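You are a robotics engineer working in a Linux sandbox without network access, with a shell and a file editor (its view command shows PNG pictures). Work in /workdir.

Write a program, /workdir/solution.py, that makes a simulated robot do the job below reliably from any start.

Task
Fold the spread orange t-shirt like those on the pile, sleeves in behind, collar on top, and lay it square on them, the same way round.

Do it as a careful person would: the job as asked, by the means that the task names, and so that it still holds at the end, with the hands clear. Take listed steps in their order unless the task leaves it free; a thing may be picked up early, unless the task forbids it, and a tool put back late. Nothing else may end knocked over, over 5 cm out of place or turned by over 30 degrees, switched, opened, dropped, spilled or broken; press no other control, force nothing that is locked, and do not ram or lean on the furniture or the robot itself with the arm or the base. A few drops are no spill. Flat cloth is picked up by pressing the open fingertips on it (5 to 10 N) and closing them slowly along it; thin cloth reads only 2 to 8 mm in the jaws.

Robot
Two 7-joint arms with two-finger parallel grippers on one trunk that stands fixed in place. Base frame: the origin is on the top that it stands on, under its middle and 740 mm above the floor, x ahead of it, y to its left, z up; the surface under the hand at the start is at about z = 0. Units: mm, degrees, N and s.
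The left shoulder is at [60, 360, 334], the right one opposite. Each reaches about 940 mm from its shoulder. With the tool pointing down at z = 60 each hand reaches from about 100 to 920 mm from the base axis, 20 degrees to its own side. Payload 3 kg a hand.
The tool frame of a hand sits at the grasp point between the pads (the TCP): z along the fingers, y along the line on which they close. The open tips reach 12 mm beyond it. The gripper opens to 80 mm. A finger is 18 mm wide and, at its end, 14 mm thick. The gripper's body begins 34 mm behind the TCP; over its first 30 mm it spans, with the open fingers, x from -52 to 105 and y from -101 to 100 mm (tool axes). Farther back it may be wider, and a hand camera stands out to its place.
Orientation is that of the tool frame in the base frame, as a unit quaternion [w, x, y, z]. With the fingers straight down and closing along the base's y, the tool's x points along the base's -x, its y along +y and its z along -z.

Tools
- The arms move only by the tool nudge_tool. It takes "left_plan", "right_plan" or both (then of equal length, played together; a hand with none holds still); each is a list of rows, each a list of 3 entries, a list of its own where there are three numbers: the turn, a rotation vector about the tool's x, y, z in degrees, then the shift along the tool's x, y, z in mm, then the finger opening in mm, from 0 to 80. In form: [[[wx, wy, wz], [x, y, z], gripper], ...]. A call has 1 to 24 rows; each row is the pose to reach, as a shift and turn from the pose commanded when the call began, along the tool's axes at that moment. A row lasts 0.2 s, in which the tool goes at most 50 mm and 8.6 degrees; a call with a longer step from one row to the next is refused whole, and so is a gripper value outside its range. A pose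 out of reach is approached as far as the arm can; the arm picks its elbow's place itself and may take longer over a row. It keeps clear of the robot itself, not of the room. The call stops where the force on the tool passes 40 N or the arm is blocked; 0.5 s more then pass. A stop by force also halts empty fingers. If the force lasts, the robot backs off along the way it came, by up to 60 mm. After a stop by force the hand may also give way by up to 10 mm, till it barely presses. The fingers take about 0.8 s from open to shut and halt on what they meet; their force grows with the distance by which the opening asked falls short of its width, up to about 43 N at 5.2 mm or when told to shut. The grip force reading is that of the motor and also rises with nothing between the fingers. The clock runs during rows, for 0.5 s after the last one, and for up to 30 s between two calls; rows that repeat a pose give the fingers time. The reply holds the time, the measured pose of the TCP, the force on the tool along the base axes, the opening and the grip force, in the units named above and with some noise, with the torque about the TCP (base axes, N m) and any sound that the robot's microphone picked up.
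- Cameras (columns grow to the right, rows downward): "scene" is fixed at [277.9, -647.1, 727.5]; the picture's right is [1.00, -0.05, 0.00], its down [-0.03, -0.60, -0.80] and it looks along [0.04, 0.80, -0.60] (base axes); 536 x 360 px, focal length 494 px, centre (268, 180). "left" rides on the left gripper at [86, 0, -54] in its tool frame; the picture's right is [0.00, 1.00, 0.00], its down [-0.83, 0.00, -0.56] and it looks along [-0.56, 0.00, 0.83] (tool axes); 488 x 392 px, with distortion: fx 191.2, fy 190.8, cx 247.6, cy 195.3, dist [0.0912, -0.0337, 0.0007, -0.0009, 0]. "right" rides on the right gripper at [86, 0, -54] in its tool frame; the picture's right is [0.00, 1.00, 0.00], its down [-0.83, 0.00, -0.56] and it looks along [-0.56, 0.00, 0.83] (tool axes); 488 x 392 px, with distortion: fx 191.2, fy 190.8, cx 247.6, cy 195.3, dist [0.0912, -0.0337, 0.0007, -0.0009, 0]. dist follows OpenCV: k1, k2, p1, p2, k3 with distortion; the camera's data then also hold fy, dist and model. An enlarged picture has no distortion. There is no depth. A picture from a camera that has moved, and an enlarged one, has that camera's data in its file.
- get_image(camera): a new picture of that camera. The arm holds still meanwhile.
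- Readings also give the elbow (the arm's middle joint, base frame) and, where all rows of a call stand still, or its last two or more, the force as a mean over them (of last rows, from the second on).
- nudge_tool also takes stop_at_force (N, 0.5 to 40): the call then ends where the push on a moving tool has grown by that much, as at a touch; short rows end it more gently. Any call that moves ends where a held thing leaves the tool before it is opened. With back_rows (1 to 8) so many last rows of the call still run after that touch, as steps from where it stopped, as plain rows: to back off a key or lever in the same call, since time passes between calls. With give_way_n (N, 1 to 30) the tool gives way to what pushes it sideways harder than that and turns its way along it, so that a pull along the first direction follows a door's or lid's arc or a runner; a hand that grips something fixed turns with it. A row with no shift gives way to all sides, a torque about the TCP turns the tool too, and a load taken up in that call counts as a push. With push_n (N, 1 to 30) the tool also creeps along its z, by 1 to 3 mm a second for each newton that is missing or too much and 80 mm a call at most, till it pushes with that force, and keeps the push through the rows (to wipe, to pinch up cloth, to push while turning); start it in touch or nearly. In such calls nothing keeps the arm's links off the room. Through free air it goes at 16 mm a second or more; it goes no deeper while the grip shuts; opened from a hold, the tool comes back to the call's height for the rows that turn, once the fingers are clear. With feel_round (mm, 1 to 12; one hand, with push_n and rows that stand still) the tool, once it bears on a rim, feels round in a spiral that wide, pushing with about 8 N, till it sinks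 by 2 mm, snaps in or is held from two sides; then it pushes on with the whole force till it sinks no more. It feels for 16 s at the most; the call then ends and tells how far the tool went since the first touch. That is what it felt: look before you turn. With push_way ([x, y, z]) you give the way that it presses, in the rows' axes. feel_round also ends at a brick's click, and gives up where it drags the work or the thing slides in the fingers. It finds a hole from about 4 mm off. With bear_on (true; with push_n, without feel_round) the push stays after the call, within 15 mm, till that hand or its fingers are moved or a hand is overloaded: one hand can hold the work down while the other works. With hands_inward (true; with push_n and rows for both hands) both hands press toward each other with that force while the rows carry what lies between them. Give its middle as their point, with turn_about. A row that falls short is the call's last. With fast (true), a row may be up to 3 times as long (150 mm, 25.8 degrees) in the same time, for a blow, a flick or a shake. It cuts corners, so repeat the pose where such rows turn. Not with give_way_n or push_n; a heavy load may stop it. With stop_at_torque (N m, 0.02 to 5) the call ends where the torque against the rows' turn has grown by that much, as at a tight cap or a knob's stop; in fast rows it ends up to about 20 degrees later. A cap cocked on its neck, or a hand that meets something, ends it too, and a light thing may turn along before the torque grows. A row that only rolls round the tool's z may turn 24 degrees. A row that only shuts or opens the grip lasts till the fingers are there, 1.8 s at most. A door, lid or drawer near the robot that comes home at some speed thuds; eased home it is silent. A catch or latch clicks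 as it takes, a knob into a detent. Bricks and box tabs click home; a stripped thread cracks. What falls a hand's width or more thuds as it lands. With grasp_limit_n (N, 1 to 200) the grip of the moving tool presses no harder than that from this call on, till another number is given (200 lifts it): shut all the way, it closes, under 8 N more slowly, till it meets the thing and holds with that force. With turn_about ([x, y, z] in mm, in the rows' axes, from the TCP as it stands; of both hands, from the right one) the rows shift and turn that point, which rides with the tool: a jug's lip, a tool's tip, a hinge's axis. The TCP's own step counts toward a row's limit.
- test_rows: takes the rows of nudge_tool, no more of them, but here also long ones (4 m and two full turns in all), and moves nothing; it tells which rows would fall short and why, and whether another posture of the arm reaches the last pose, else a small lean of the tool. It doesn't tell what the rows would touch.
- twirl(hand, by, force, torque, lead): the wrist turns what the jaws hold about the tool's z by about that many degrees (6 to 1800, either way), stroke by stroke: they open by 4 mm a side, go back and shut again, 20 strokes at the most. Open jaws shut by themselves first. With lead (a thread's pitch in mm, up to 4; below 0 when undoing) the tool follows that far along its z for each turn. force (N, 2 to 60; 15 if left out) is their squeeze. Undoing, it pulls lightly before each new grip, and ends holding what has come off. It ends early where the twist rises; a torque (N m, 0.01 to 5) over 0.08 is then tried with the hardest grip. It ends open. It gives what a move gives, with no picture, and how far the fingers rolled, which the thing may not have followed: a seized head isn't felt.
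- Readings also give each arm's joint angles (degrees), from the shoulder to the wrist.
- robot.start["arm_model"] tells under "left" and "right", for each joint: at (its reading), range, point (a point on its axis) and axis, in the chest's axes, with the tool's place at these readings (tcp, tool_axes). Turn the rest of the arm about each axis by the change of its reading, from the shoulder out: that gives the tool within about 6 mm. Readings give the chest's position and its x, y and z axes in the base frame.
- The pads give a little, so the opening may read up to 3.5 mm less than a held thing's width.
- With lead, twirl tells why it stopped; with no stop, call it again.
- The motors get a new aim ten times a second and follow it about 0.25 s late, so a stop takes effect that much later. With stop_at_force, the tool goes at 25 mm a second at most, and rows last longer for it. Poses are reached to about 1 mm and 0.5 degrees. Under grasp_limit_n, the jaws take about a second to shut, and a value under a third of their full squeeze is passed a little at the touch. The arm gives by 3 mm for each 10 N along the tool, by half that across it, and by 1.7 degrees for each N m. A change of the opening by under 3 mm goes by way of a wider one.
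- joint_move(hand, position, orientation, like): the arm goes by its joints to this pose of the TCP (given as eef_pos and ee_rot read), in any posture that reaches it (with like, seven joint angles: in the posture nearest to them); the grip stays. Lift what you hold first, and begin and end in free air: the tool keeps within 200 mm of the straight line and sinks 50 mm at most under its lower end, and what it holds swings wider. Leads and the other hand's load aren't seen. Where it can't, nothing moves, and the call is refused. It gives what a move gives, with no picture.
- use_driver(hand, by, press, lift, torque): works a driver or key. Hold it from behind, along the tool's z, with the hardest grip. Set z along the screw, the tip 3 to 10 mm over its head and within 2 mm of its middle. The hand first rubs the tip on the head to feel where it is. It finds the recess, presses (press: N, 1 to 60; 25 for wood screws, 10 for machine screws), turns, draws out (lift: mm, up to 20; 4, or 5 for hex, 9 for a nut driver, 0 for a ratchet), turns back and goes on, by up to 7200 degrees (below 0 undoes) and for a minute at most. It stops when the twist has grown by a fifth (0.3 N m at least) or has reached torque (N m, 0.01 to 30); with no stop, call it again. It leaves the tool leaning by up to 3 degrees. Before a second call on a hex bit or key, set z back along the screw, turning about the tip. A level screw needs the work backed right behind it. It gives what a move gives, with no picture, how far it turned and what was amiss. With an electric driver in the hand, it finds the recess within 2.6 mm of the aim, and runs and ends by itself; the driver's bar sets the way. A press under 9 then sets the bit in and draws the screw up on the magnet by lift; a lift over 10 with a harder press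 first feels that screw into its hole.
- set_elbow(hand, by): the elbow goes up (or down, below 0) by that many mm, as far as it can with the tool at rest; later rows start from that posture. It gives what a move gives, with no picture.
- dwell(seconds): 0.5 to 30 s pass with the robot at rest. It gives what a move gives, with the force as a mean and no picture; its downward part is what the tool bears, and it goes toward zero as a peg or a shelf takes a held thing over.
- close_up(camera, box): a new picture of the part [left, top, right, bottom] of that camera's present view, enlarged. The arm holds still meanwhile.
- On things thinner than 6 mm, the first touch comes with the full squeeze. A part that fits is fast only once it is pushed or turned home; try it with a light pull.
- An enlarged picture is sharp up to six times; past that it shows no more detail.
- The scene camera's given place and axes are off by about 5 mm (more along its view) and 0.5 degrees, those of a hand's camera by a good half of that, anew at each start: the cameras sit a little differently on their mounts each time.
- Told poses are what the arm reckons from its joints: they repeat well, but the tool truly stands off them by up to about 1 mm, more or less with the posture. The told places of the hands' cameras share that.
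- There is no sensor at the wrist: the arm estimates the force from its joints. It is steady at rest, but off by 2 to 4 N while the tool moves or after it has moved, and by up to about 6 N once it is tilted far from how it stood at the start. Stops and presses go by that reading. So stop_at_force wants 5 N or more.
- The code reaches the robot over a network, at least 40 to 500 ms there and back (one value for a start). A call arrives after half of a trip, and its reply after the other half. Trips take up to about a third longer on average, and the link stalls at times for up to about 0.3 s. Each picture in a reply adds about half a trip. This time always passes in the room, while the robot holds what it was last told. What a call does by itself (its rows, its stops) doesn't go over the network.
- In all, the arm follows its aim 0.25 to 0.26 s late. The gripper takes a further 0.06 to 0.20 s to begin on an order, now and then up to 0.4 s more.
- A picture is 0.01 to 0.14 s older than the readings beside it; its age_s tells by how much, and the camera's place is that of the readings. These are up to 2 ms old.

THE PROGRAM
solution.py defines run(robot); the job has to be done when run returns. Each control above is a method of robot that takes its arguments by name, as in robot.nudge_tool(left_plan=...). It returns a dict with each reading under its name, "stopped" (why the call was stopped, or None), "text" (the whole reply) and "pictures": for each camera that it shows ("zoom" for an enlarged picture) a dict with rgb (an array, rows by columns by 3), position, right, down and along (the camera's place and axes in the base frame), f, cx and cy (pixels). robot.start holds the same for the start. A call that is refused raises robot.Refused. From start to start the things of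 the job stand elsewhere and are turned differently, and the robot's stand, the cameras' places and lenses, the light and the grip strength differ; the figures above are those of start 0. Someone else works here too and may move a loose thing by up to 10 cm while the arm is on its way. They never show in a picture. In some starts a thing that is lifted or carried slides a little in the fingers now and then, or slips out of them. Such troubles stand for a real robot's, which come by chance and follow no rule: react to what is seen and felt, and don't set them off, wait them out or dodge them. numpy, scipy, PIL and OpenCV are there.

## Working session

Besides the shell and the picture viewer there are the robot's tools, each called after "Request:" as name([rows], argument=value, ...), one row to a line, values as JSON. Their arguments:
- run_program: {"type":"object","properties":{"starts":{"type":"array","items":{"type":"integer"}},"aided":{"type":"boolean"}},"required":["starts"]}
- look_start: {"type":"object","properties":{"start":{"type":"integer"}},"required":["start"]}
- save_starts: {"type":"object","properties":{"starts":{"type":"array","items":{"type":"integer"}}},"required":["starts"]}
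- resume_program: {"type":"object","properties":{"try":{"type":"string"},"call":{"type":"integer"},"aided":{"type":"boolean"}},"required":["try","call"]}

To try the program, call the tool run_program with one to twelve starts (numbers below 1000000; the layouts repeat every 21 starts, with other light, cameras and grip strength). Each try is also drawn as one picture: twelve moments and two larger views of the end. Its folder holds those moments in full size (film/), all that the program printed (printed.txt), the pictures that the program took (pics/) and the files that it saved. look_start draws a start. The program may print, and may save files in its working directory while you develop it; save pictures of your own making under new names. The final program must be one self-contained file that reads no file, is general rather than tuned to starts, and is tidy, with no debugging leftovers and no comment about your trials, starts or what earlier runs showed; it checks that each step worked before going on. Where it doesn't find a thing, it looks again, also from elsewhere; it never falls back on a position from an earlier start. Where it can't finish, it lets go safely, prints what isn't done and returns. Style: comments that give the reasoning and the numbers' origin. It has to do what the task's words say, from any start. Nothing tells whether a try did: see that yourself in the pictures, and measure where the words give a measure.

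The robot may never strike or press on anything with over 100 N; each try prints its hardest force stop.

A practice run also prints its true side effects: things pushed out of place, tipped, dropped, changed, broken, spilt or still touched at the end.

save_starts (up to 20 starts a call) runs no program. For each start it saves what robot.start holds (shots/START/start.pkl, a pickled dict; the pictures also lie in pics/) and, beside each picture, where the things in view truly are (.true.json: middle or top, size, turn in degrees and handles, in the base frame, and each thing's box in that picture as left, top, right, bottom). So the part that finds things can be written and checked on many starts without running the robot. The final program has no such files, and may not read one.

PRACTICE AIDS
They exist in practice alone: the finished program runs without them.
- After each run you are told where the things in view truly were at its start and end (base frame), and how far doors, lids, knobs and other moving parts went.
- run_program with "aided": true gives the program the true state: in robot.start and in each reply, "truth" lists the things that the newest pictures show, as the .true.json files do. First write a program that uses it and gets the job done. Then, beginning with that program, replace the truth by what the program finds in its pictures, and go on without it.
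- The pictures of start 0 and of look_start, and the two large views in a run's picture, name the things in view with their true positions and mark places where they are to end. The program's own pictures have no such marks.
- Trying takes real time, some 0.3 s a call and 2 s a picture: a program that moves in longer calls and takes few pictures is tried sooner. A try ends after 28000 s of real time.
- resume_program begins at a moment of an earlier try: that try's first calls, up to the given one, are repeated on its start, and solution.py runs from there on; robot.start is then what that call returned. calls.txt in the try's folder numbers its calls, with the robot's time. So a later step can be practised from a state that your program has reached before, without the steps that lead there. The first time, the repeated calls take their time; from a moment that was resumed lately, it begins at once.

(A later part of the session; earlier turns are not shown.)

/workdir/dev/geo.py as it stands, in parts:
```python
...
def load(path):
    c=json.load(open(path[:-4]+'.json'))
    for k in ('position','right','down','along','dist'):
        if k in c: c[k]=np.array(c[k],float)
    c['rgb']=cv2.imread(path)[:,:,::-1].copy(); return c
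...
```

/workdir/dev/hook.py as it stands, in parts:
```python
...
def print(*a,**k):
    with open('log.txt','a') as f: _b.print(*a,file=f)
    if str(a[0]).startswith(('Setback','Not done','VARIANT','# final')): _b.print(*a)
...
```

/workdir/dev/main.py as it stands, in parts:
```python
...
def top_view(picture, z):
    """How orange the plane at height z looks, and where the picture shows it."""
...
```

```bash
cd /workdir; grep -n -B7 -A5 "Setback" runs/030_start427/log.txt | cut -c1-330 | sed 's/real=[0-9]*//'
```

```text
15-[15] rows=12  t=31.8   | [502, 448, 341] F-1.4 w80.1 g0.2 J[2, -6, -12, 122, -4, 82, -8] | [480, -260, 280] F-0.1 w80.1 g0.0 J[2, -16, 11, 144, 4, 52, 11]
16-[16]   truth left [366.0, -12.0, 2.0] 8.0 [[98.0, 158.0, 2.0], [115.0, -206.0, 3.0], [506.0, -280.0, 3.0], [480.0, 268.0, 3.0]] [590.0, -1.0, 2.0]
17-# shape 234 long origin [554.5 449.2] yaw -179.4 [190. 195. 199. 204. 205. 206. 207. 207. 207.] logo [67.  8.]
18-[17] rows=8  t=34.8   | [459, 280, 281] F-2.1 w80.1 g0.1 J[11, -21, 1, 148, 0, 52, 11] | [405, -31, 532] F-0.6 w80.1 g0.0 J[13, -5, 24, 92, 13, 106, 39]
19-[18]   truth right [366.0, -12.0, 2.0] 8.0 [[98.0, 158.0, 2.0], [115.0, -206.0, 3.0], [506.0, -280.0, 3.0], [480.0, 268.0, 3.0]] [590.0, -1.0, 2.0]
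20-# shape 450 long origin [558.5  -2.7] yaw -177.5 [313. 542. 489. 432. 354. 355. 354. 356. 355.] logo [306.  34.]
21-[19] rows=24  t=39.7  stopped in row 11 (left hand): the arm was blocked (arm near the other arm); the commanded pose is now the measured one | [483, 124, 215] F-3.2 w29.4 g0.0 J[119, -36, -88, 136, -45, 56, -8] | [444, 25, 369] F-1.1 w30.3 g0.1 J[11, -4, 30, 118, 15, 63, 104] left hand out of reach, approached as far 
22:Setback: a move was stopped: stopped in row 11 (left hand): the arm was blocked (arm near the other arm); the commanded pose is now the measured one.
23-[20] rows=1  t=40.6   | [482, 125, 215] F-3.2 w29.4 g0.0 J[119, -36, -88, 136, -45, 56, -8] | [444, 25, 369] F-0.9 w30.3 g0.1 J[11, -4, 30, 118, 15, 63, 104]
24-[21] rows=10  t=43.5   | [460, 280, 281] F-2.2 w79.5 g0.0 J[73, -39, -59, 146, -38, 63, 41] | [406, -30, 532] F-1.7 w80.1 g0.0 J[13, -5, 24, 92, 13, 106, 38]
25-[22]   truth right [366.0, -12.0, 2.0] 8.0 [[98.0, 158.0, 2.0], [115.0, -206.0, 3.0], [506.0, -280.0, 3.0], [480.0, 268.0, 3.0]] [590.0, -1.0, 2.0]
26-# shape 491 long origin [108.6 -21.8] yaw 2.2 [357. 357. 357. 356. 357. 444. 509. 500. 321.] logo [318.   2.]
27-[23] rows=11  t=46.9   | [537, 126, 110] F-0.6 w30.0 g0.0 J[150, -33, -126, 128, -44, 40, 58] | [546, -140, 110] F-0.5 w30.3 g0.2 J[9, 20, 15, 130, -10, 31, 29]
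--
44-[37] rows=15  t=79.0   | [146, -134, 24] F-2.6 w3.6 g34.6 J[92, 29, -10, 133, 28, 22, 57] | [586, -136, 25] F-0.6 w3.3 g15.8 J[11, 36, 11, 120, -15, 26, 34]
45-[38] rows=1  t=80.2   | [146, -134, 24] F-2.5 w29.7 g0.1 J[92, 29, -10, 133, 28, 22, 57] | [586, -136, 25] F-0.6 w30.3 g0.1 J[11, 36, 11, 120, -15, 26, 34]
46-[39] rows=2  t=81.3   | [146, -133, 78] F-3.1 w29.7 g0.1 J[95, 20, -14, 135, 22, 27, 62] | [586, -137, 80] F-1.2 w30.3 g0.1 J[9, 28, 13, 122, -12, 31, 32]
47-[40] rows=13  t=84.7   | [458, 280, 281] F-2.1 w80.1 g0.0 J[60, -30, -47, 148, -26, 57, 32] | [408, -29, 533] F0.0 w80.1 g0.1 J[12, -4, 24, 92, 13, 106, 39]
48-[41]   truth right [388.0, -19.0, 4.0] 19.0 [[126.0, 125.0, 2.0], [132.0, -75.0, 1.0], [520.0, 10.0, 1.0], [512.0, 221.0, 2.0]] [610.0, -52.0, 2.0]
49-# shape 487 long origin [617.8 -12.6] yaw -180.4 [166. 236. 348. 317. 268. 265. 264. 266. 265.] logo [311. -58.]
50-[42] rows=24  t=89.4   | [505, 133, 209] F-2.6 w30.3 g0.1 J[20, 2, 7, 136, -1, 42, -47] | [478, 5, 348] F0.5 w30.3 g0.2 J[10, -2, 28, 119, 12, 58, 111] left hand out of reach, approached as far as the arm can: row 11 (row 11: the arm would meet the other arm; short by 17.0 mm and 8.0 degrees) right hand out of reach, 
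51:Setback: a hand fell short of its place.
52-[43] rows=1  t=90.3   | [506, 133, 209] F-1.9 w30.3 g0.1 J[20, 2, 7, 136, -1, 42, -47] | [479, 5, 348] F0.2 w30.3 g0.1 J[10, -2, 28, 119, 12, 59, 111]
53-[44] rows=11  t=93.4   | [461, 280, 279] F-1.3 w80.1 g0.0 J[8, -20, 4, 149, 2, 51, 10] | [404, -30, 532] F-2.1 w79.5 g0.1 J[14, -5, 24, 92, 13, 106, 39]
54-[45]   truth right [388.0, -19.0, 4.0] 19.0 [[126.0, 125.0, 2.0], [132.0, -75.0, 1.0], [520.0, 10.0, 1.0], [512.0, 221.0, 2.0]] [610.0, -52.0, 2.0]
55-# shape 490 long origin [ 127.  -141.2] yaw -1.1 [266. 265. 266. 269. 271. 317. 351. 340. 253.] logo [322. 100.]
56-[46] rows=12  t=97.2   | [146, 56, 111] F-2.4 w35.7 g0.1 J[41, -10, 38, 169, 30, 23, 49] | [579, 48, 110] F-1.0 w36.3 g0.1 J[20, 38, 20, 101, -17, 44, 49]
--
58-# drift [-8.  6.]
59-[48] rows=3  t=99.1   | [148, 56, 18] F-1.3 w35.7 g0.0 J[52, 17, 17, 166, -4, 0, 70] | [581, 48, 19] F-0.3 w36.3 g0.0 J[23, 48, 16, 98, -20, 36, 52]
60-[49] rows=3 P t=100.8  stopped in row 3 (left hand): the force on the tool passed its limit at 40 N (the readings are from after the stop); the commanded pose is now the measured one | [149, 55, 15] F8.3 w35.7 g0.0 J[54, 18, 15, 166, -4, -1, 70] | [582, 48, 15] F-0.1 w36.3 g0.0 J[24, 48, 15, 98, -20, 36, 52]
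61-[50] rows=3 P t=102.1   | [149, 55, 15] F3.9 w35.7 g0.0 J[54, 18, 15, 166, -4, -1, 70] | [582, 48, 14] F8.0 w36.3 g0.0 J[24, 48, 15, 98, -20, 36, 52]
62-[51] rows=3 P t=103.5   | [149, 55, 16] F1.9 w35.7 g0.1 J[54, 18, 15, 166, -4, -1, 70] | [582, 48, 14] F7.9 w36.3 g0.0 J[24, 48, 15, 98, -20, 36, 52]
63-[52] rows=3 P t=104.8   | [149, 55, 16] F0.2 w35.7 g0.1 J[54, 18, 15, 166, -4, -1, 71] | [582, 48, 15] F5.7 w36.3 g0.1 J[24, 48, 15, 98, -20, 36, 52]
64-[53] rows=3 P t=106.1  stopped in row 3 (left hand): the force on the tool passed its limit at 40 N (the readings are from after the stop); the commanded pose is now the measured one | [149, 55, 15] F1.6 w35.7 g0.1 J[53, 18, 15, 166, -4, -1, 70] | [582, 48, 15] F0.8 w36.3 g0.0 J[24, 48, 15, 98, -20, 37, 52]
65:Setback: the fingers do not bear on the cloth.
66-[54] rows=1  t=107.0   | [149, 55, 16] F0.7 w35.7 g0.0 J[53, 18, 15, 166, -4, -1, 70] | [582, 48, 15] F0.6 w36.3 g0.1 J[24, 48, 15, 98, -20, 36, 52]
67-[55] rows=2  t=108.3   | [149, 55, 74] F-3.3 w35.7 g0.1 J[29, 2, 46, 169, 18, 12, 56] | [582, 48, 74] F0.0 w36.3 g0.1 J[22, 41, 17, 100, -18, 41, 50]
68-[56] rows=12  t=112.2   | [459, 280, 281] F-3.2 w80.1 g0.0 J[3, -21, 8, 149, 4, 52, 8] | [404, -30, 532] F-1.1 w80.1 g0.1 J[12, -5, 25, 93, 13, 106, 39]
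69-[57]   truth right [389.0, -19.0, 4.0] 19.0 [[127.0, 124.0, 2.0], [133.0, -75.0, 1.0], [520.0, 10.0, 1.0], [512.0, 221.0, 2.0]] [610.0, -52.0, 2.0]
70-# shape 494 long origin [ 125.5 -141.6] yaw -1.2 [267. 267. 268. 270. 272. 321. 356. 343. 253.] logo [323.  98.]
```

View /workdir/dev/m.png

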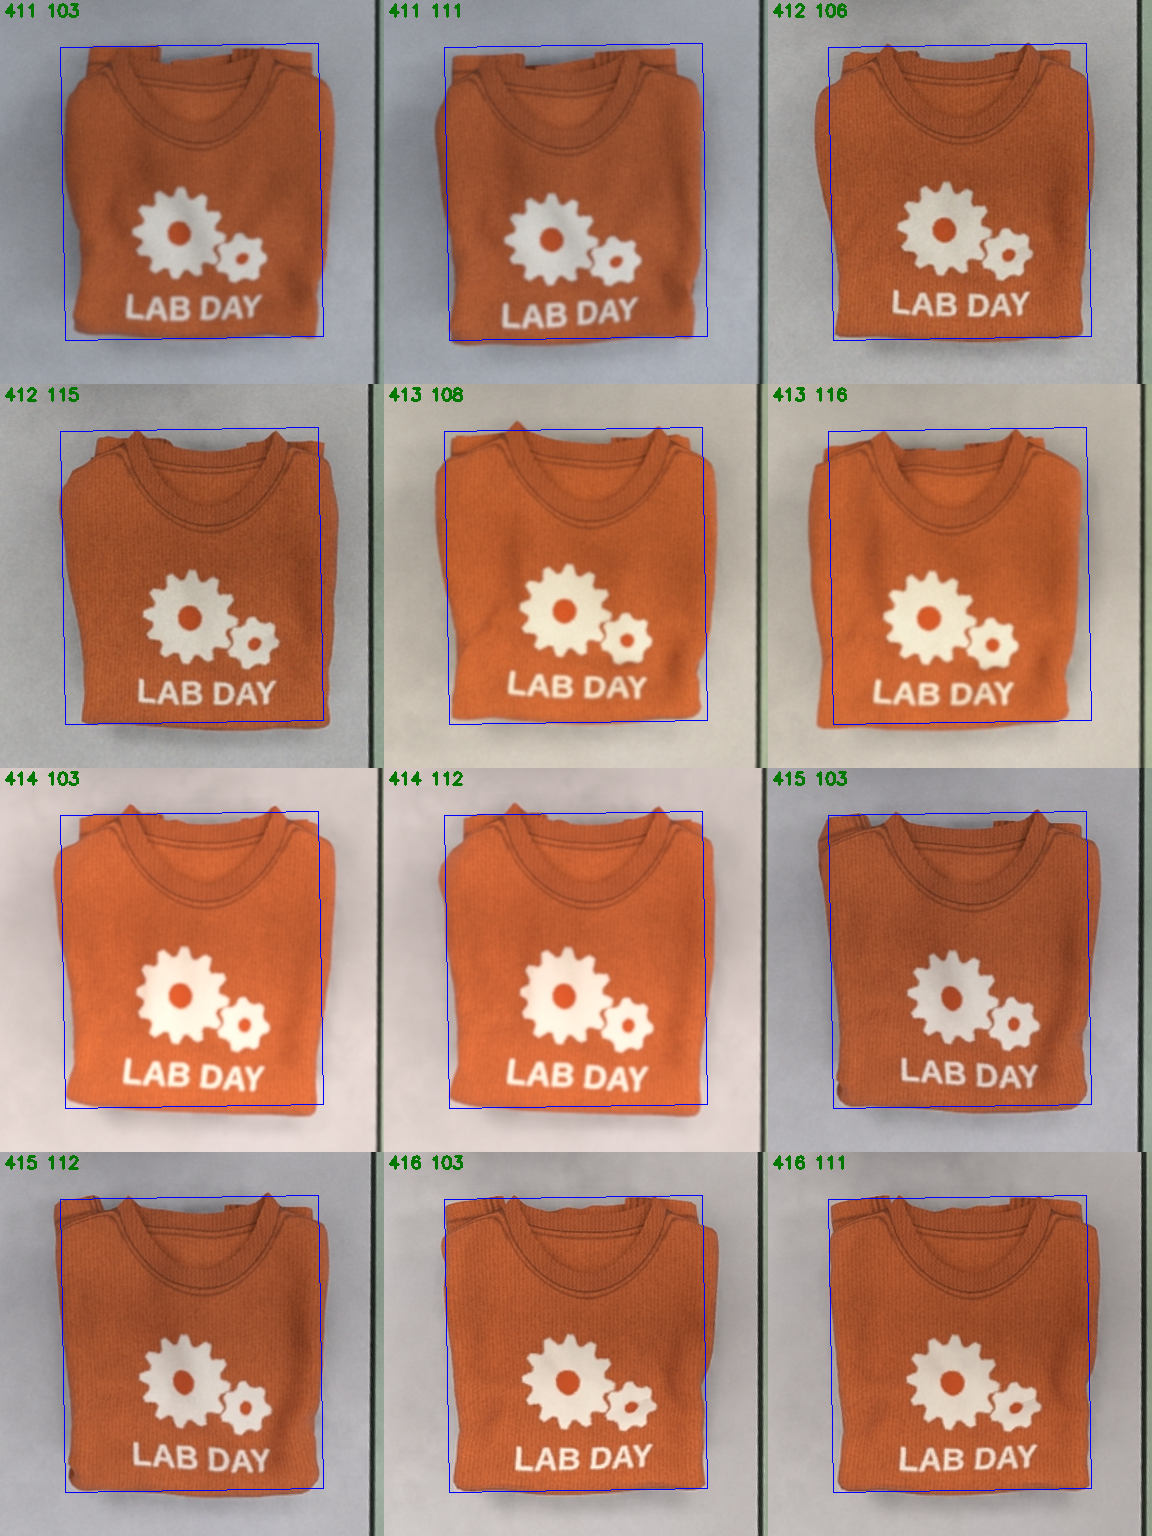

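```bash
cd /workdir; ls runs/030_start427/pics | grep png | tr '\n' ' '; grep -n "stopped" runs/030_start411/log.txt | cut -c1-330; cat > dev/scoreview.py <<'EOF'
import sys,cv2,numpy as np,importlib.util
sys.path.insert(0,'/workdir/dev')
from geo import load
import main as M
rows=[]
for f in sys.argv[1:]:
    c=load(f); s,seen=M.top_view(c,4)
    a=cv2.resize(c['rgb'][:,:,::-1],(610,490))
    b=cv2.applyColorMap(np.clip(s/0.35*255,0,255).astype(np.uint8),cv2.COLORMAP_JET)[::-1,::-1][:,400:]
    m=np.dstack([(s>M.ORANGE).astype(np.uint8)*255]*3)[::-1,::-1][:,400:]
    rows.append(np.hstack([a,cv2.resize(b,(500,490)),cv2.resize(m,(500,490))]))
cv2.imwrite('/workdir/dev/m.png',np.vstack(rows))
EOF
python3 dev/scoreview.py $(ls runs/030_start427/pics/*_right.png | sed -n '4,6p')
```

```text
000_left.png 000_right.png 000_scene.png 002_right.png 005_right.png 008_left.png 010_left.png 012_left.png 015_left.png 018_left.png 020_left.png 023_right.png 028_right.png 031_left.png 038_right.png 041_left.png 053_right.png 058_right.png 061_left.png 073_right.png 075_left.png 091_right.png 095_left.png 102_right.png 105_left.png 108_left.png 116_left.png 129_left.png 130_zoom.png 48:[41] rows=3 P t=75.6 real=577 stopped in row 3 (left hand): the force on the tool passed its limit at 40 N (the readings are from after the stop); the commanded pose is now the measured one | [148, 53, 15] F4.5 w36.3 g0.0 J[52, 18, 16, 165, -10, 0, 76] | [584, 53, 16] F0.9 w36.1 g0.0 J[22, 49, 18, 96, -22, 37, 52]
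50:[43] rows=1 P t=80.0 real=697 stopped in row 1 (left hand): the force on the tool passed its limit at 40 N (the readings are from after the stop); the commanded pose is now the measured one | [149, 52, 16] F4.7 w4.2 g20.4 J[53, 18, 14, 165, -10, -1, 76] | [585, 53, 15] F0.3 w4.8 g3.1 J[22, 50, 18, 96, -22, 38, 52]
93:[84] rows=11  t=161.8 real=2050 stopped in row 11 (right hand): the force on the tool changed by as much as was asked; the commanded pose now lies on the row's line, as far along as the tool got | [379, 559, 51] F-0.9 w44.1 g0.0 J[-20, 12, -9, 159, 12, 8, -130] | [381, 334, 52] F-0.2 w43.5 g0.0 J[56, 62, 14, 64, -15, 56, -19]
```

View /workdir/dev/m.png

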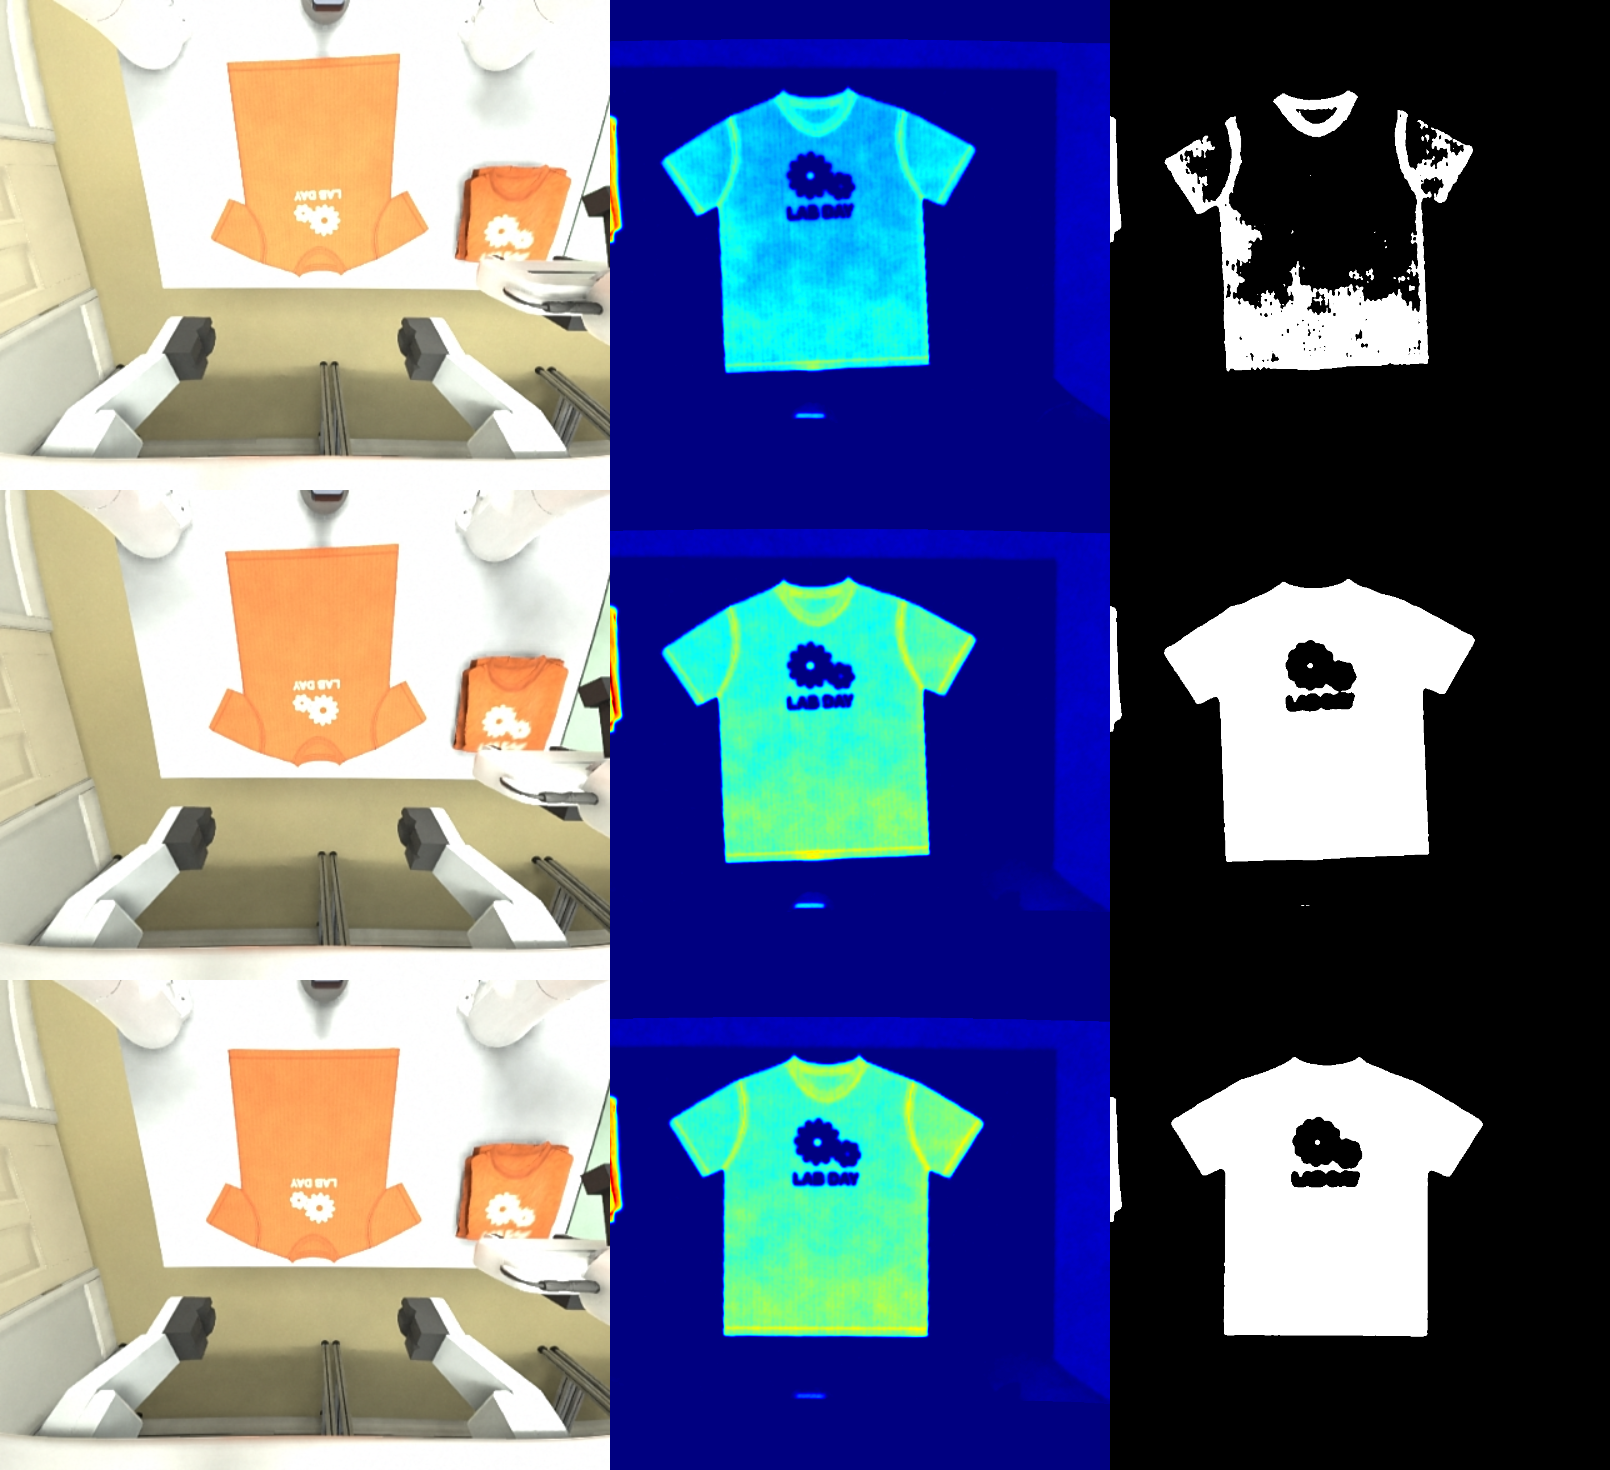

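```bash
cd /workdir; cat > dev/levels.py <<'EOF'
import sys,glob,cv2,numpy as np,json,pickle
from multiprocessing import Pool
sys.path.insert(0,'/workdir/dev')
from geo import load
import main as M
def one(f):
    c=load(f)
    if 'dist' not in c: return None
    rgb=c['rgb'][:int(.62*392)].astype(np.float32)
    s=cv2.GaussianBlur((rgb[...,0]-rgb[...,1])/(rgb.sum(2)+20),(0,0),1)
    m=cv2.erode((s>0.07).astype(np.uint8),np.ones((5,5)))>0
    if m.sum()<1500: return None
    bg=s[~(cv2.dilate((s>0.07).astype(np.uint8),np.ones((9,9)))>0)]
    if len(bg)<100: return None
    return f,round(c['position'][2]),*np.percentile(s[m],(2,50,98)),(rgb[...,0][m]>250).mean(),*np.percentile(bg,(5,50,99)),np.median(rgb[...,1][m])
fs=[f for h in('left','right') for f in glob.glob(f'runs/*/pics/*_{h}.png')+glob.glob(f'shots/*/pics/*_{h}.png')]
with Pool(4) as p: R=[r for r in p.map(one,fs,32) if r]
pickle.dump(R,open('dev/levels.pkl','wb'))
R.sort(key=lambda r:r[3]); print(len(R))
for r in R[:25]+R[-5:]: print(r[0],r[1],np.round(r[2:],3))
print(np.percentile([r[3] for r in R],(1,5,25,50,75,95,99)).round(3))
print('bg med',np.percentile([r[7] for r in R],(0,1,50,99,100)).round(3),'bg 99',np.percentile([r[8] for r in R],(0,1,50,99,100)).round(3))
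for r in sorted(R):
    if 'start427' in r[0]: print(r[0][-13:],r[1],np.round(r[2:],3))
EOF
time python3 dev/levels.py
```

```text
2846
runs/026_start383/pics/134_right.png 636 [ 7.100e-02  8.000e-02  8.500e-02  0.000e+00 -0.000e+00  4.300e-02
  5.800e-02  1.275e+02]
runs/026_start383/pics/112_right.png 638 [7.10e-02 8.00e-02 3.14e-01 4.00e-03 4.10e-02 4.50e-02 6.00e-02 1.18e+02]
runs/026_start383/pics/121_right.png 638 [7.10e-02 8.00e-02 3.13e-01 6.00e-03 4.10e-02 4.50e-02 6.10e-02 1.21e+02]
runs/026_start383/pics/145_right.png 638 [7.20e-02 8.00e-02 3.15e-01 3.00e-03 4.10e-02 4.50e-02 6.00e-02 1.13e+02]
runs/026_start383/pics/100_right.png 637 [ 7.10e-02  8.00e-02  8.60e-02  0.00e+00 -0.00e+00  4.30e-02  5.80e-02
  1.23e+02]
runs/026_start383/pics/128_right.png 637 [ 7.1e-02  8.0e-02  8.6e-02  0.0e+00 -0.0e+00  4.3e-02  5.8e-02  1.2e+02]
runs/026_start383/pics/143_right.png 637 [ 7.10e-02  8.00e-02  8.60e-02  0.00e+00 -0.00e+00  4.30e-02  5.80e-02
  1.23e+02]
runs/026_start383/pics/152_right.png 637 [ 7.10e-02  8.00e-02  8.60e-02  0.00e+00 -0.00e+00  4.30e-02  5.90e-02
  1.17e+02]
runs/026_start383/pics/102_right.png 638 [7.20e-02 8.00e-02 3.15e-01 2.00e-03 4.10e-02 4.50e-02 6.10e-02 1.11e+02]
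runs/026_start383/pics/110_right.png 638 [ 7.1e-02  8.0e-02  8.6e-02  0.0e+00 -0.0e+00  4.3e-02  5.8e-02  1.2e+02]
runs/026_start383/pics/119_right.png 638 [ 7.10e-02  8.00e-02  8.60e-02  0.00e+00 -0.00e+00  4.30e-02  5.90e-02
  1.15e+02]
runs/026_start383/pics/154_right.png 639 [7.20e-02 8.00e-02 3.16e-01 1.00e-03 4.10e-02 4.50e-02 6.00e-02 1.06e+02]
runs/026_start383/pics/136_right.png 638 [7.20e-02 8.00e-02 3.16e-01 2.00e-03 4.10e-02 4.50e-02 5.90e-02 1.08e+02]
runs/026_start383/pics/000_right.png 380 [7.20e-02 8.20e-02 2.99e-01 0.00e+00 4.00e-02 4.20e-02 6.80e-02 1.10e+02]
runs/026_start383/pics/132_right.png 609 [7.10e-02 8.30e-02 3.18e-01 1.00e-02 4.10e-02 4.50e-02 6.10e-02 1.18e+02]
runs/026_start383/pics/098_right.png 608 [7.10e-02 8.30e-02 3.17e-01 3.50e-02 4.10e-02 4.40e-02 5.90e-02 1.21e+02]
runs/026_start383/pics/141_right.png 609 [7.10e-02 8.30e-02 3.18e-01 5.00e-03 4.10e-02 4.50e-02 6.00e-02 1.17e+02]
runs/026_start383/pics/125_right.png 608 [7.10e-02 8.30e-02 3.17e-01 2.10e-02 4.10e-02 4.40e-02 6.00e-02 1.19e+02]
runs/026_start383/pics/116_right.png 609 [7.10e-02 8.30e-02 3.17e-01 4.00e-03 4.10e-02 4.50e-02 5.90e-02 1.16e+02]
runs/026_start383/pics/107_right.png 609 [7.10e-02 8.30e-02 3.18e-01 3.00e-03 4.10e-02 4.50e-02 6.10e-02 1.14e+02]
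runs/026_start383/pics/150_right.png 608 [7.20e-02 8.30e-02 3.19e-01 0.00e+00 4.10e-02 4.50e-02 6.00e-02 1.07e+02]
runs/026_start383/pics/078_right.png 610 [7.20e-02 8.50e-02 3.21e-01 4.00e-03 4.10e-02 4.50e-02 5.90e-02 1.06e+02]
runs/026_start383/pics/066_right.png 608 [7.20e-02 8.50e-02 3.20e-01 6.00e-03 4.10e-02 4.40e-02 5.90e-02 1.11e+02]
runs/030_start427/pics/023_right.png 609 [ 1.04e-01  1.29e-01  2.39e-01  9.45e-01 -5.00e-03  0.00e+00  2.60e-02
  1.82e+02]
runs/030_start427/pics/053_right.png 608 [ 1.15e-01  1.44e-01  2.44e-01  9.31e-01 -7.00e-03  0.00e+00  2.50e-02
  1.75e+02]
runs/018_start326/pics/020_left.png 419 [ 1.18e-01  2.95e-01  3.09e-01  4.00e-03 -1.00e-02  2.90e-02  6.40e-02
  1.04e+02]
runs/024_start352/pics/015_left.png 420 [ 1.26e-01  2.96e-01  3.07e-01  4.00e-03 -9.00e-03  2.80e-02  6.60e-02
  1.02e+02]
runs/026_start383/pics/018_left.png 420 [ 1.25e-01  2.96e-01  3.10e-01  0.00e+00 -1.60e-02  2.50e-02  6.10e-02
  8.10e+01]
runs/026_start383/pics/005_right.png 609 [7.20e-02 2.96e-01 3.19e-01 4.00e-03 8.00e-03 4.30e-02 6.20e-02 1.09e+02]
runs/024_start352/pics/018_left.png 421 [ 1.28e-01  2.97e-01  3.07e-01  1.00e-03 -1.00e-02  2.80e-02  6.60e-02
  1.00e+02]
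[0.162 0.214 0.235 0.245 0.256 0.273 0.283]
bg med [-0.058 -0.022  0.005  0.045  0.059] bg 99 [-0.052 -0.007  0.036  0.066  0.069]
/000_left.png 295 [ 1.48e-01  2.40e-01  2.72e-01  0.00e+00 -5.00e-03  2.30e-02  3.00e-02
  1.05e+02]
000_right.png 289 [ 1.21e-01  1.47e-01  1.97e-01  9.29e-01 -3.00e-03  2.00e-03  2.60e-02
  1.73e+02]
002_right.png 608 [ 1.42e-01  1.68e-01  2.48e-01  9.21e-01 -8.00e-03  0.00e+00  2.60e-02
  1.65e+02]
005_right.png 608 [ 1.63e-01  1.86e-01  2.50e-01  8.81e-01 -1.20e-02  0.00e+00  2.60e-02
  1.57e+02]
/008_left.png 420 [ 1.43e-01  2.33e-01  2.71e-01  0.00e+00 -4.20e-02 -4.00e-03  2.90e-02
  1.05e+02]
/010_left.png 421 [ 1.84e-01  2.35e-01  2.68e-01  0.00e+00 -4.20e-02 -4.00e-03  2.90e-02
  1.17e+02]
/012_left.png 420 [ 1.19e-01  2.32e-01  2.69e-01  0.00e+00 -4.20e-02 -6.00e-03  2.80e-02
  1.11e+02]
/015_left.png 420 [ 1.40e-01  2.61e-01  2.71e-01  0.00e+00 -4.10e-02 -3.00e-03  2.90e-02
  9.40e+01]
/018_left.png 421 [ 1.39e-01  2.60e-01  2.70e-01  0.00e+00 -4.10e-02 -3.00e-03  2.80e-02
  9.70e+01]
/020_left.png 419 [ 1.43e-01  2.32e-01  2.70e-01  0.00e+00 -4.20e-02 -4.00e-03  2.90e-02
  1.12e+02]
023_right.png 609 [ 1.04e-01  1.29e-01  2.39e-01  9.45e-01 -5.00e-03  0.00e+00  2.60e-02
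  1.82e+02]
028_right.png 608 [ 1.39e-01  1.62e-01  2.44e-01  9.36e-01 -8.00e-03  0.00e+00  2.60e-02
  1.68e+02]
/031_left.png 164 [ 2.09e-01  2.41e-01  2.51e-01  0.00e+00 -5.00e-03 -4.00e-03  8.00e-03
  1.04e+02]
038_right.png 608 [ 1.45e-01  1.67e-01  2.44e-01  9.35e-01 -8.00e-03  0.00e+00  2.60e-02
  1.65e+02]
/041_left.png 172 [ 2.09e-01  2.38e-01  2.53e-01  0.00e+00 -5.00e-03 -3.00e-03  1.10e-02
  9.30e+01]
053_right.png 608 [ 1.15e-01  1.44e-01  2.44e-01  9.31e-01 -7.00e-03  0.00e+00  2.50e-02
  1.75e+02]
058_right.png 608 [ 1.31e-01  1.59e-01  2.49e-01  9.11e-01 -8.00e-03  0.00e+00  2.60e-02
  1.68e+02]
/061_left.png 173 [ 1.98e-01  2.45e-01  2.54e-01  0.00e+00 -1.50e-02 -4.00e-03  1.00e-02
  8.80e+01]
073_right.png 608 [ 1.77e-01  2.05e-01  2.53e-01  8.40e-01 -8.00e-03  0.00e+00  2.60e-02
  1.50e+02]
/075_left.png 171 [ 1.97e-01  2.45e-01  2.54e-01  0.00e+00 -1.50e-02 -4.00e-03  9.00e-03
  8.70e+01]
091_right.png 608 [ 1.34e-01  1.63e-01  2.52e-01  8.90e-01 -7.00e-03  0.00e+00  2.50e-02
  1.67e+02]
/095_left.png 164 [ 2.26e-01  2.48e-01  2.63e-01  0.00e+00 -4.00e-03 -3.00e-03  0.00e+00
  8.60e+01]
102_right.png 608 [ 1.47e-01  1.88e-01  2.55e-01  8.62e-01 -8.00e-03  0.00e+00  2.60e-02
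  1.57e+02]
/105_left.png 420 [ 1.22e-01  2.41e-01  2.72e-01  0.00e+00 -4.20e-02 -4.00e-03  2.90e-02
  1.00e+02]
/108_left.png 151 [ 1.83e-01  2.25e-01  2.57e-01  0.00e+00 -5.00e-03  0.00e+00  1.10e-02
  1.01e+02]
/116_left.png 335 [ 1.53e-01  2.26e-01  2.74e-01  0.00e+00 -4.00e-03 -0.00e+00  2.90e-02
  7.80e+01]
/129_left.png 420 [ 1.03e-01  2.49e-01  2.61e-01  0.00e+00 -4.20e-02 -4.00e-03  2.90e-02
  8.80e+01]
real	0m24.688s
user	0m34.405s
sys	0m4.960s
```

```bash
cd /workdir; python3 - <<'EOF'
import pickle,glob,re,numpy as np
s=pickle.load(open(sorted(glob.glob('shots/*/start.pkl'))[0],'rb'))
print([j['range'] for j in s['arm_model']['left']['joints']] if 'joints' in s['arm_model']['left'] else s['arm_model']['left'])
for d in sorted(glob.glob('runs/02[456]_start*')+glob.glob('runs/030*')):
    L=open(d+'/log.txt').read().split('\n')
    P=[i for i,l in enumerate(L) if 'rows=1 P' in l]
    for i in P:
        m=re.search(r'\| \[(\d+), (-?\d+), (\d+)\] F(\S+) w(\S+) g\S+ J(\[.*?\])',L[i])
        if int(m[1])<200 and int(m[2])>-40:
            h=[l for l in L[:i] if re.search(r'\| \[1\d\d, -?\d+, 1[01]\d\]',l)][-1]
            print(d[-3:],m[1],m[2],m[3],m[6],'hover',re.search(r'J(\[.*?\])',h)[1],'STOP' if any('stopped' in l for l in L[i-4:i+1]) else '')
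EOF
```

```text
{'at': [12.74, 2.75, 4.25, 118.85, -0.27, 58.38, 17.1], 'range': [[-164.0, 164.0], [-99.0, 99.0], [-164.0, 164.0], [6.0, 174.0], [-164.0, 164.0], [-33.0, 179.0], [-209.0, 119.0]], 'point': [[60.0, 360.0, 0.0], [60.0, 360.0, 0.0], [74.8, 356.7, 315.7], [153.6, 332.6, 311.7], [507.6, 224.0, 180.9], [507.6, 224.0, 180.9], [591.8, 198.1, 73.9]], 'axis': [[0.0, 0.0, -1.0], [0.2205, 0.9754, 0.0], [-0.0467, 0.0106, -0.9989], [0.292, 0.9564, -0.0035], [-0.8142, 0.2505, 0.5238], [0.2944, 0.9557, 0.0004], [-0.0007, -0.0002, 1.0]], 'slides': [False, False, False, False, False, False, False], 'tcp': [591.9, 198.1, -26.1], 'tool_axes': [[-1.0, 0.0003, -0.0007], [0.0003, 1.0, 0.0002], [0.0007, 0.0002, -1.0]]}
351 147 23 15 [51, 20, 16, 160, -21, 2, 88] hover [26, -5, 53, 164, 25, 22, 56] 
352 147 31 15 [54, 19, 14, 162, -14, 1, 82] hover [38, -6, 40, 165, 23, 22, 57] 
353 144 28 15 [54, 20, 14, 162, -18, 1, 86] hover [35, -6, 44, 164, 23, 22, 57] 
354 146 36 15 [53, 19, 15, 163, -15, 1, 82] hover [35, -6, 43, 166, 25, 22, 55] 
355 146 41 15 [50, 19, 15, 163, -25, 0, 90] hover [22, -10, 59, 166, 34, 24, 49] 
356 146 32 16 [52, 19, 15, 162, -17, 1, 84] hover [34, -6, 44, 165, 23, 22, 56] 
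357 148 40 15 [50, 19, 16, 163, -19, 1, 84] hover [32, -7, 46, 167, 26, 22, 54] 
358 145 27 15 [49, 20, 17, 160, -24, 3, 90] hover [25, -7, 55, 165, 28, 23, 55] 
359 147 40 15 [58, 18, 15, 163, 5, 0, 66] hover [52, -6, 26, 167, 21, 22, 57] 
360 145 23 16 [49, 20, 17, 160, -24, 3, 91] hover [29, -5, 50, 164, 23, 22, 58] 
361 145 27 16 [52, 20, 15, 161, -22, 2, 89] hover [24, -6, 55, 164, 25, 22, 57] 
362 146 27 15 [51, 20, 15, 161, -23, 2, 89] hover [30, -6, 49, 165, 24, 22, 56] 
363 145 29 15 [51, 20, 16, 161, -21, 2, 87] hover [30, -6, 49, 165, 24, 22, 56] 
364 147 42 15 [53, 19, 15, 164, -13, 0, 80] hover [38, -7, 40, 167, 26, 22, 54] 
365 150 45 16 [53, 19, 14, 164, -13, -1, 79] hover [33, -8, 45, 167, 27, 22, 52] 
366 150 34 15 [51, 19, 16, 162, -17, 2, 83] hover [35, -7, 43, 166, 26, 22, 54] 
367 148 41 15 [52, 19, 14, 163, -15, 0, 81] hover [36, -7, 42, 166, 25, 22, 55] 
368 150 37 15 [47, 20, 16, 161, -34, 2, 97] hover [15, -10, 66, 165, 36, 24, 46] 
369 146 51 15 [51, 18, 16, 165, -10, 0, 76] hover [34, -9, 46, 168, 31, 22, 50] 
370 147 25 16 [52, 20, 15, 161, -17, 2, 85] hover [33, -5, 45, 164, 24, 22, 57] 
371 149 33 15 [52, 19, 15, 162, -16, 1, 83] hover [31, -5, 46, 165, 23, 21, 57] 
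372 147 36 16 [52, 19, 15, 163, -14, 1, 81] hover [36, -6, 42, 166, 24, 21, 56] 
373 148 32 15 [52, 19, 16, 162, -12, 1, 79] hover [38, -6, 40, 166, 23, 22, 56] 
374 142 25 15 [51, 20, 16, 161, -21, 2, 89] hover [32, -5, 47, 165, 23, 21, 59] 
375 148 48 15 [51, 19, 14, 164, -20, -1, 83] hover [31, -9, 48, 167, 29, 22, 51] 
376 146 46 16 [54, 18, 13, 164, -17, 0, 84] hover [33, -9, 47, 168, 31, 22, 52] STOP
377 147 29 15 [53, 19, 15, 161, -14, 2, 81] hover [34, -7, 45, 165, 26, 23, 54] 
378 144 41 16 [52, 19, 16, 164, -13, 0, 80] hover [37, -8, 42, 167, 27, 22, 54] 
379 146 29 15 [44, 21, 18, 160, -35, 3, 97] hover [15, -9, 66, 164, 34, 24, 50] 
380 148 31 16 [51, 20, 15, 162, -22, 1, 88] hover [30, -7, 49, 166, 27, 22, 53] 
381 149 17 15 [51, 20, 16, 159, -20, 3, 87] hover [33, -4, 45, 164, 20, 22, 61] 
382 146 28 15 [53, 20, 15, 161, -18, 2, 85] hover [31, -6, 48, 165, 25, 22, 56] 
383 148 29 15 [75, 19, 6, 159, 40, 4, 41] hover [78, -5, -2, 166, 13, 21, 64] 
384 149 27 15 [50, 20, 16, 161, -22, 2, 87] hover [28, -5, 50, 164, 24, 22, 55] 
385 145 42 15 [52, 19, 15, 164, -17, 0, 84] hover [33, -8, 47, 167, 29, 22, 53] 
386 149 46 15 [54, 18, 13, 164, -14, 0, 80] hover [31, -9, 48, 167, 31, 23, 50] 
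411 149 52 16 [53, 18, 14, 165, -10, -1, 76] hover [36, -9, 43, 168, 29, 22, 51] STOP
412 147 29 15 [51, 20, 15, 161, -21, 2, 87] hover [22, -6, 57, 165, 27, 22, 54] 
413 147 33 15 [50, 20, 16, 162, -22, 2, 88] hover [30, -7, 49, 166, 27, 22, 54] 
414 149 24 15 [49, 20, 16, 160, -26, 3, 91] hover [27, -5, 51, 164, 23, 22, 57] 
415 148 42 16 [52, 19, 15, 163, -15, 1, 80] hover [36, -7, 43, 167, 27, 22, 53] 
416 147 30 15 [52, 20, 15, 161, -20, 1, 85] hover [30, -6, 48, 165, 25, 22, 55] 
417 147 34 15 [53, 19, 15, 162, -16, 1, 82] hover [36, -6, 42, 166, 24, 22, 55] 
418 147 45 15 [53, 18, 14, 164, -12, 0, 79] hover [36, -8, 42, 167, 28, 22, 53] 
419 143 22 15 [50, 20, 17, 160, -21, 3, 89] hover [25, -5, 54, 164, 25, 22, 58] 
422 146 40 15 [52, 19, 14, 163, -18, 0, 84] hover [31, -8, 48, 166, 28, 22, 53] 
427 148 55 15 [55, 18, 13, 166, -8, -1, 74] hover [36, -10, 43, 168, 30, 23, 49] 
428 147 56 16 [52, 18, 15, 166, -13, -1, 78] hover [32, -11, 48, 168, 33, 23, 48] 
```

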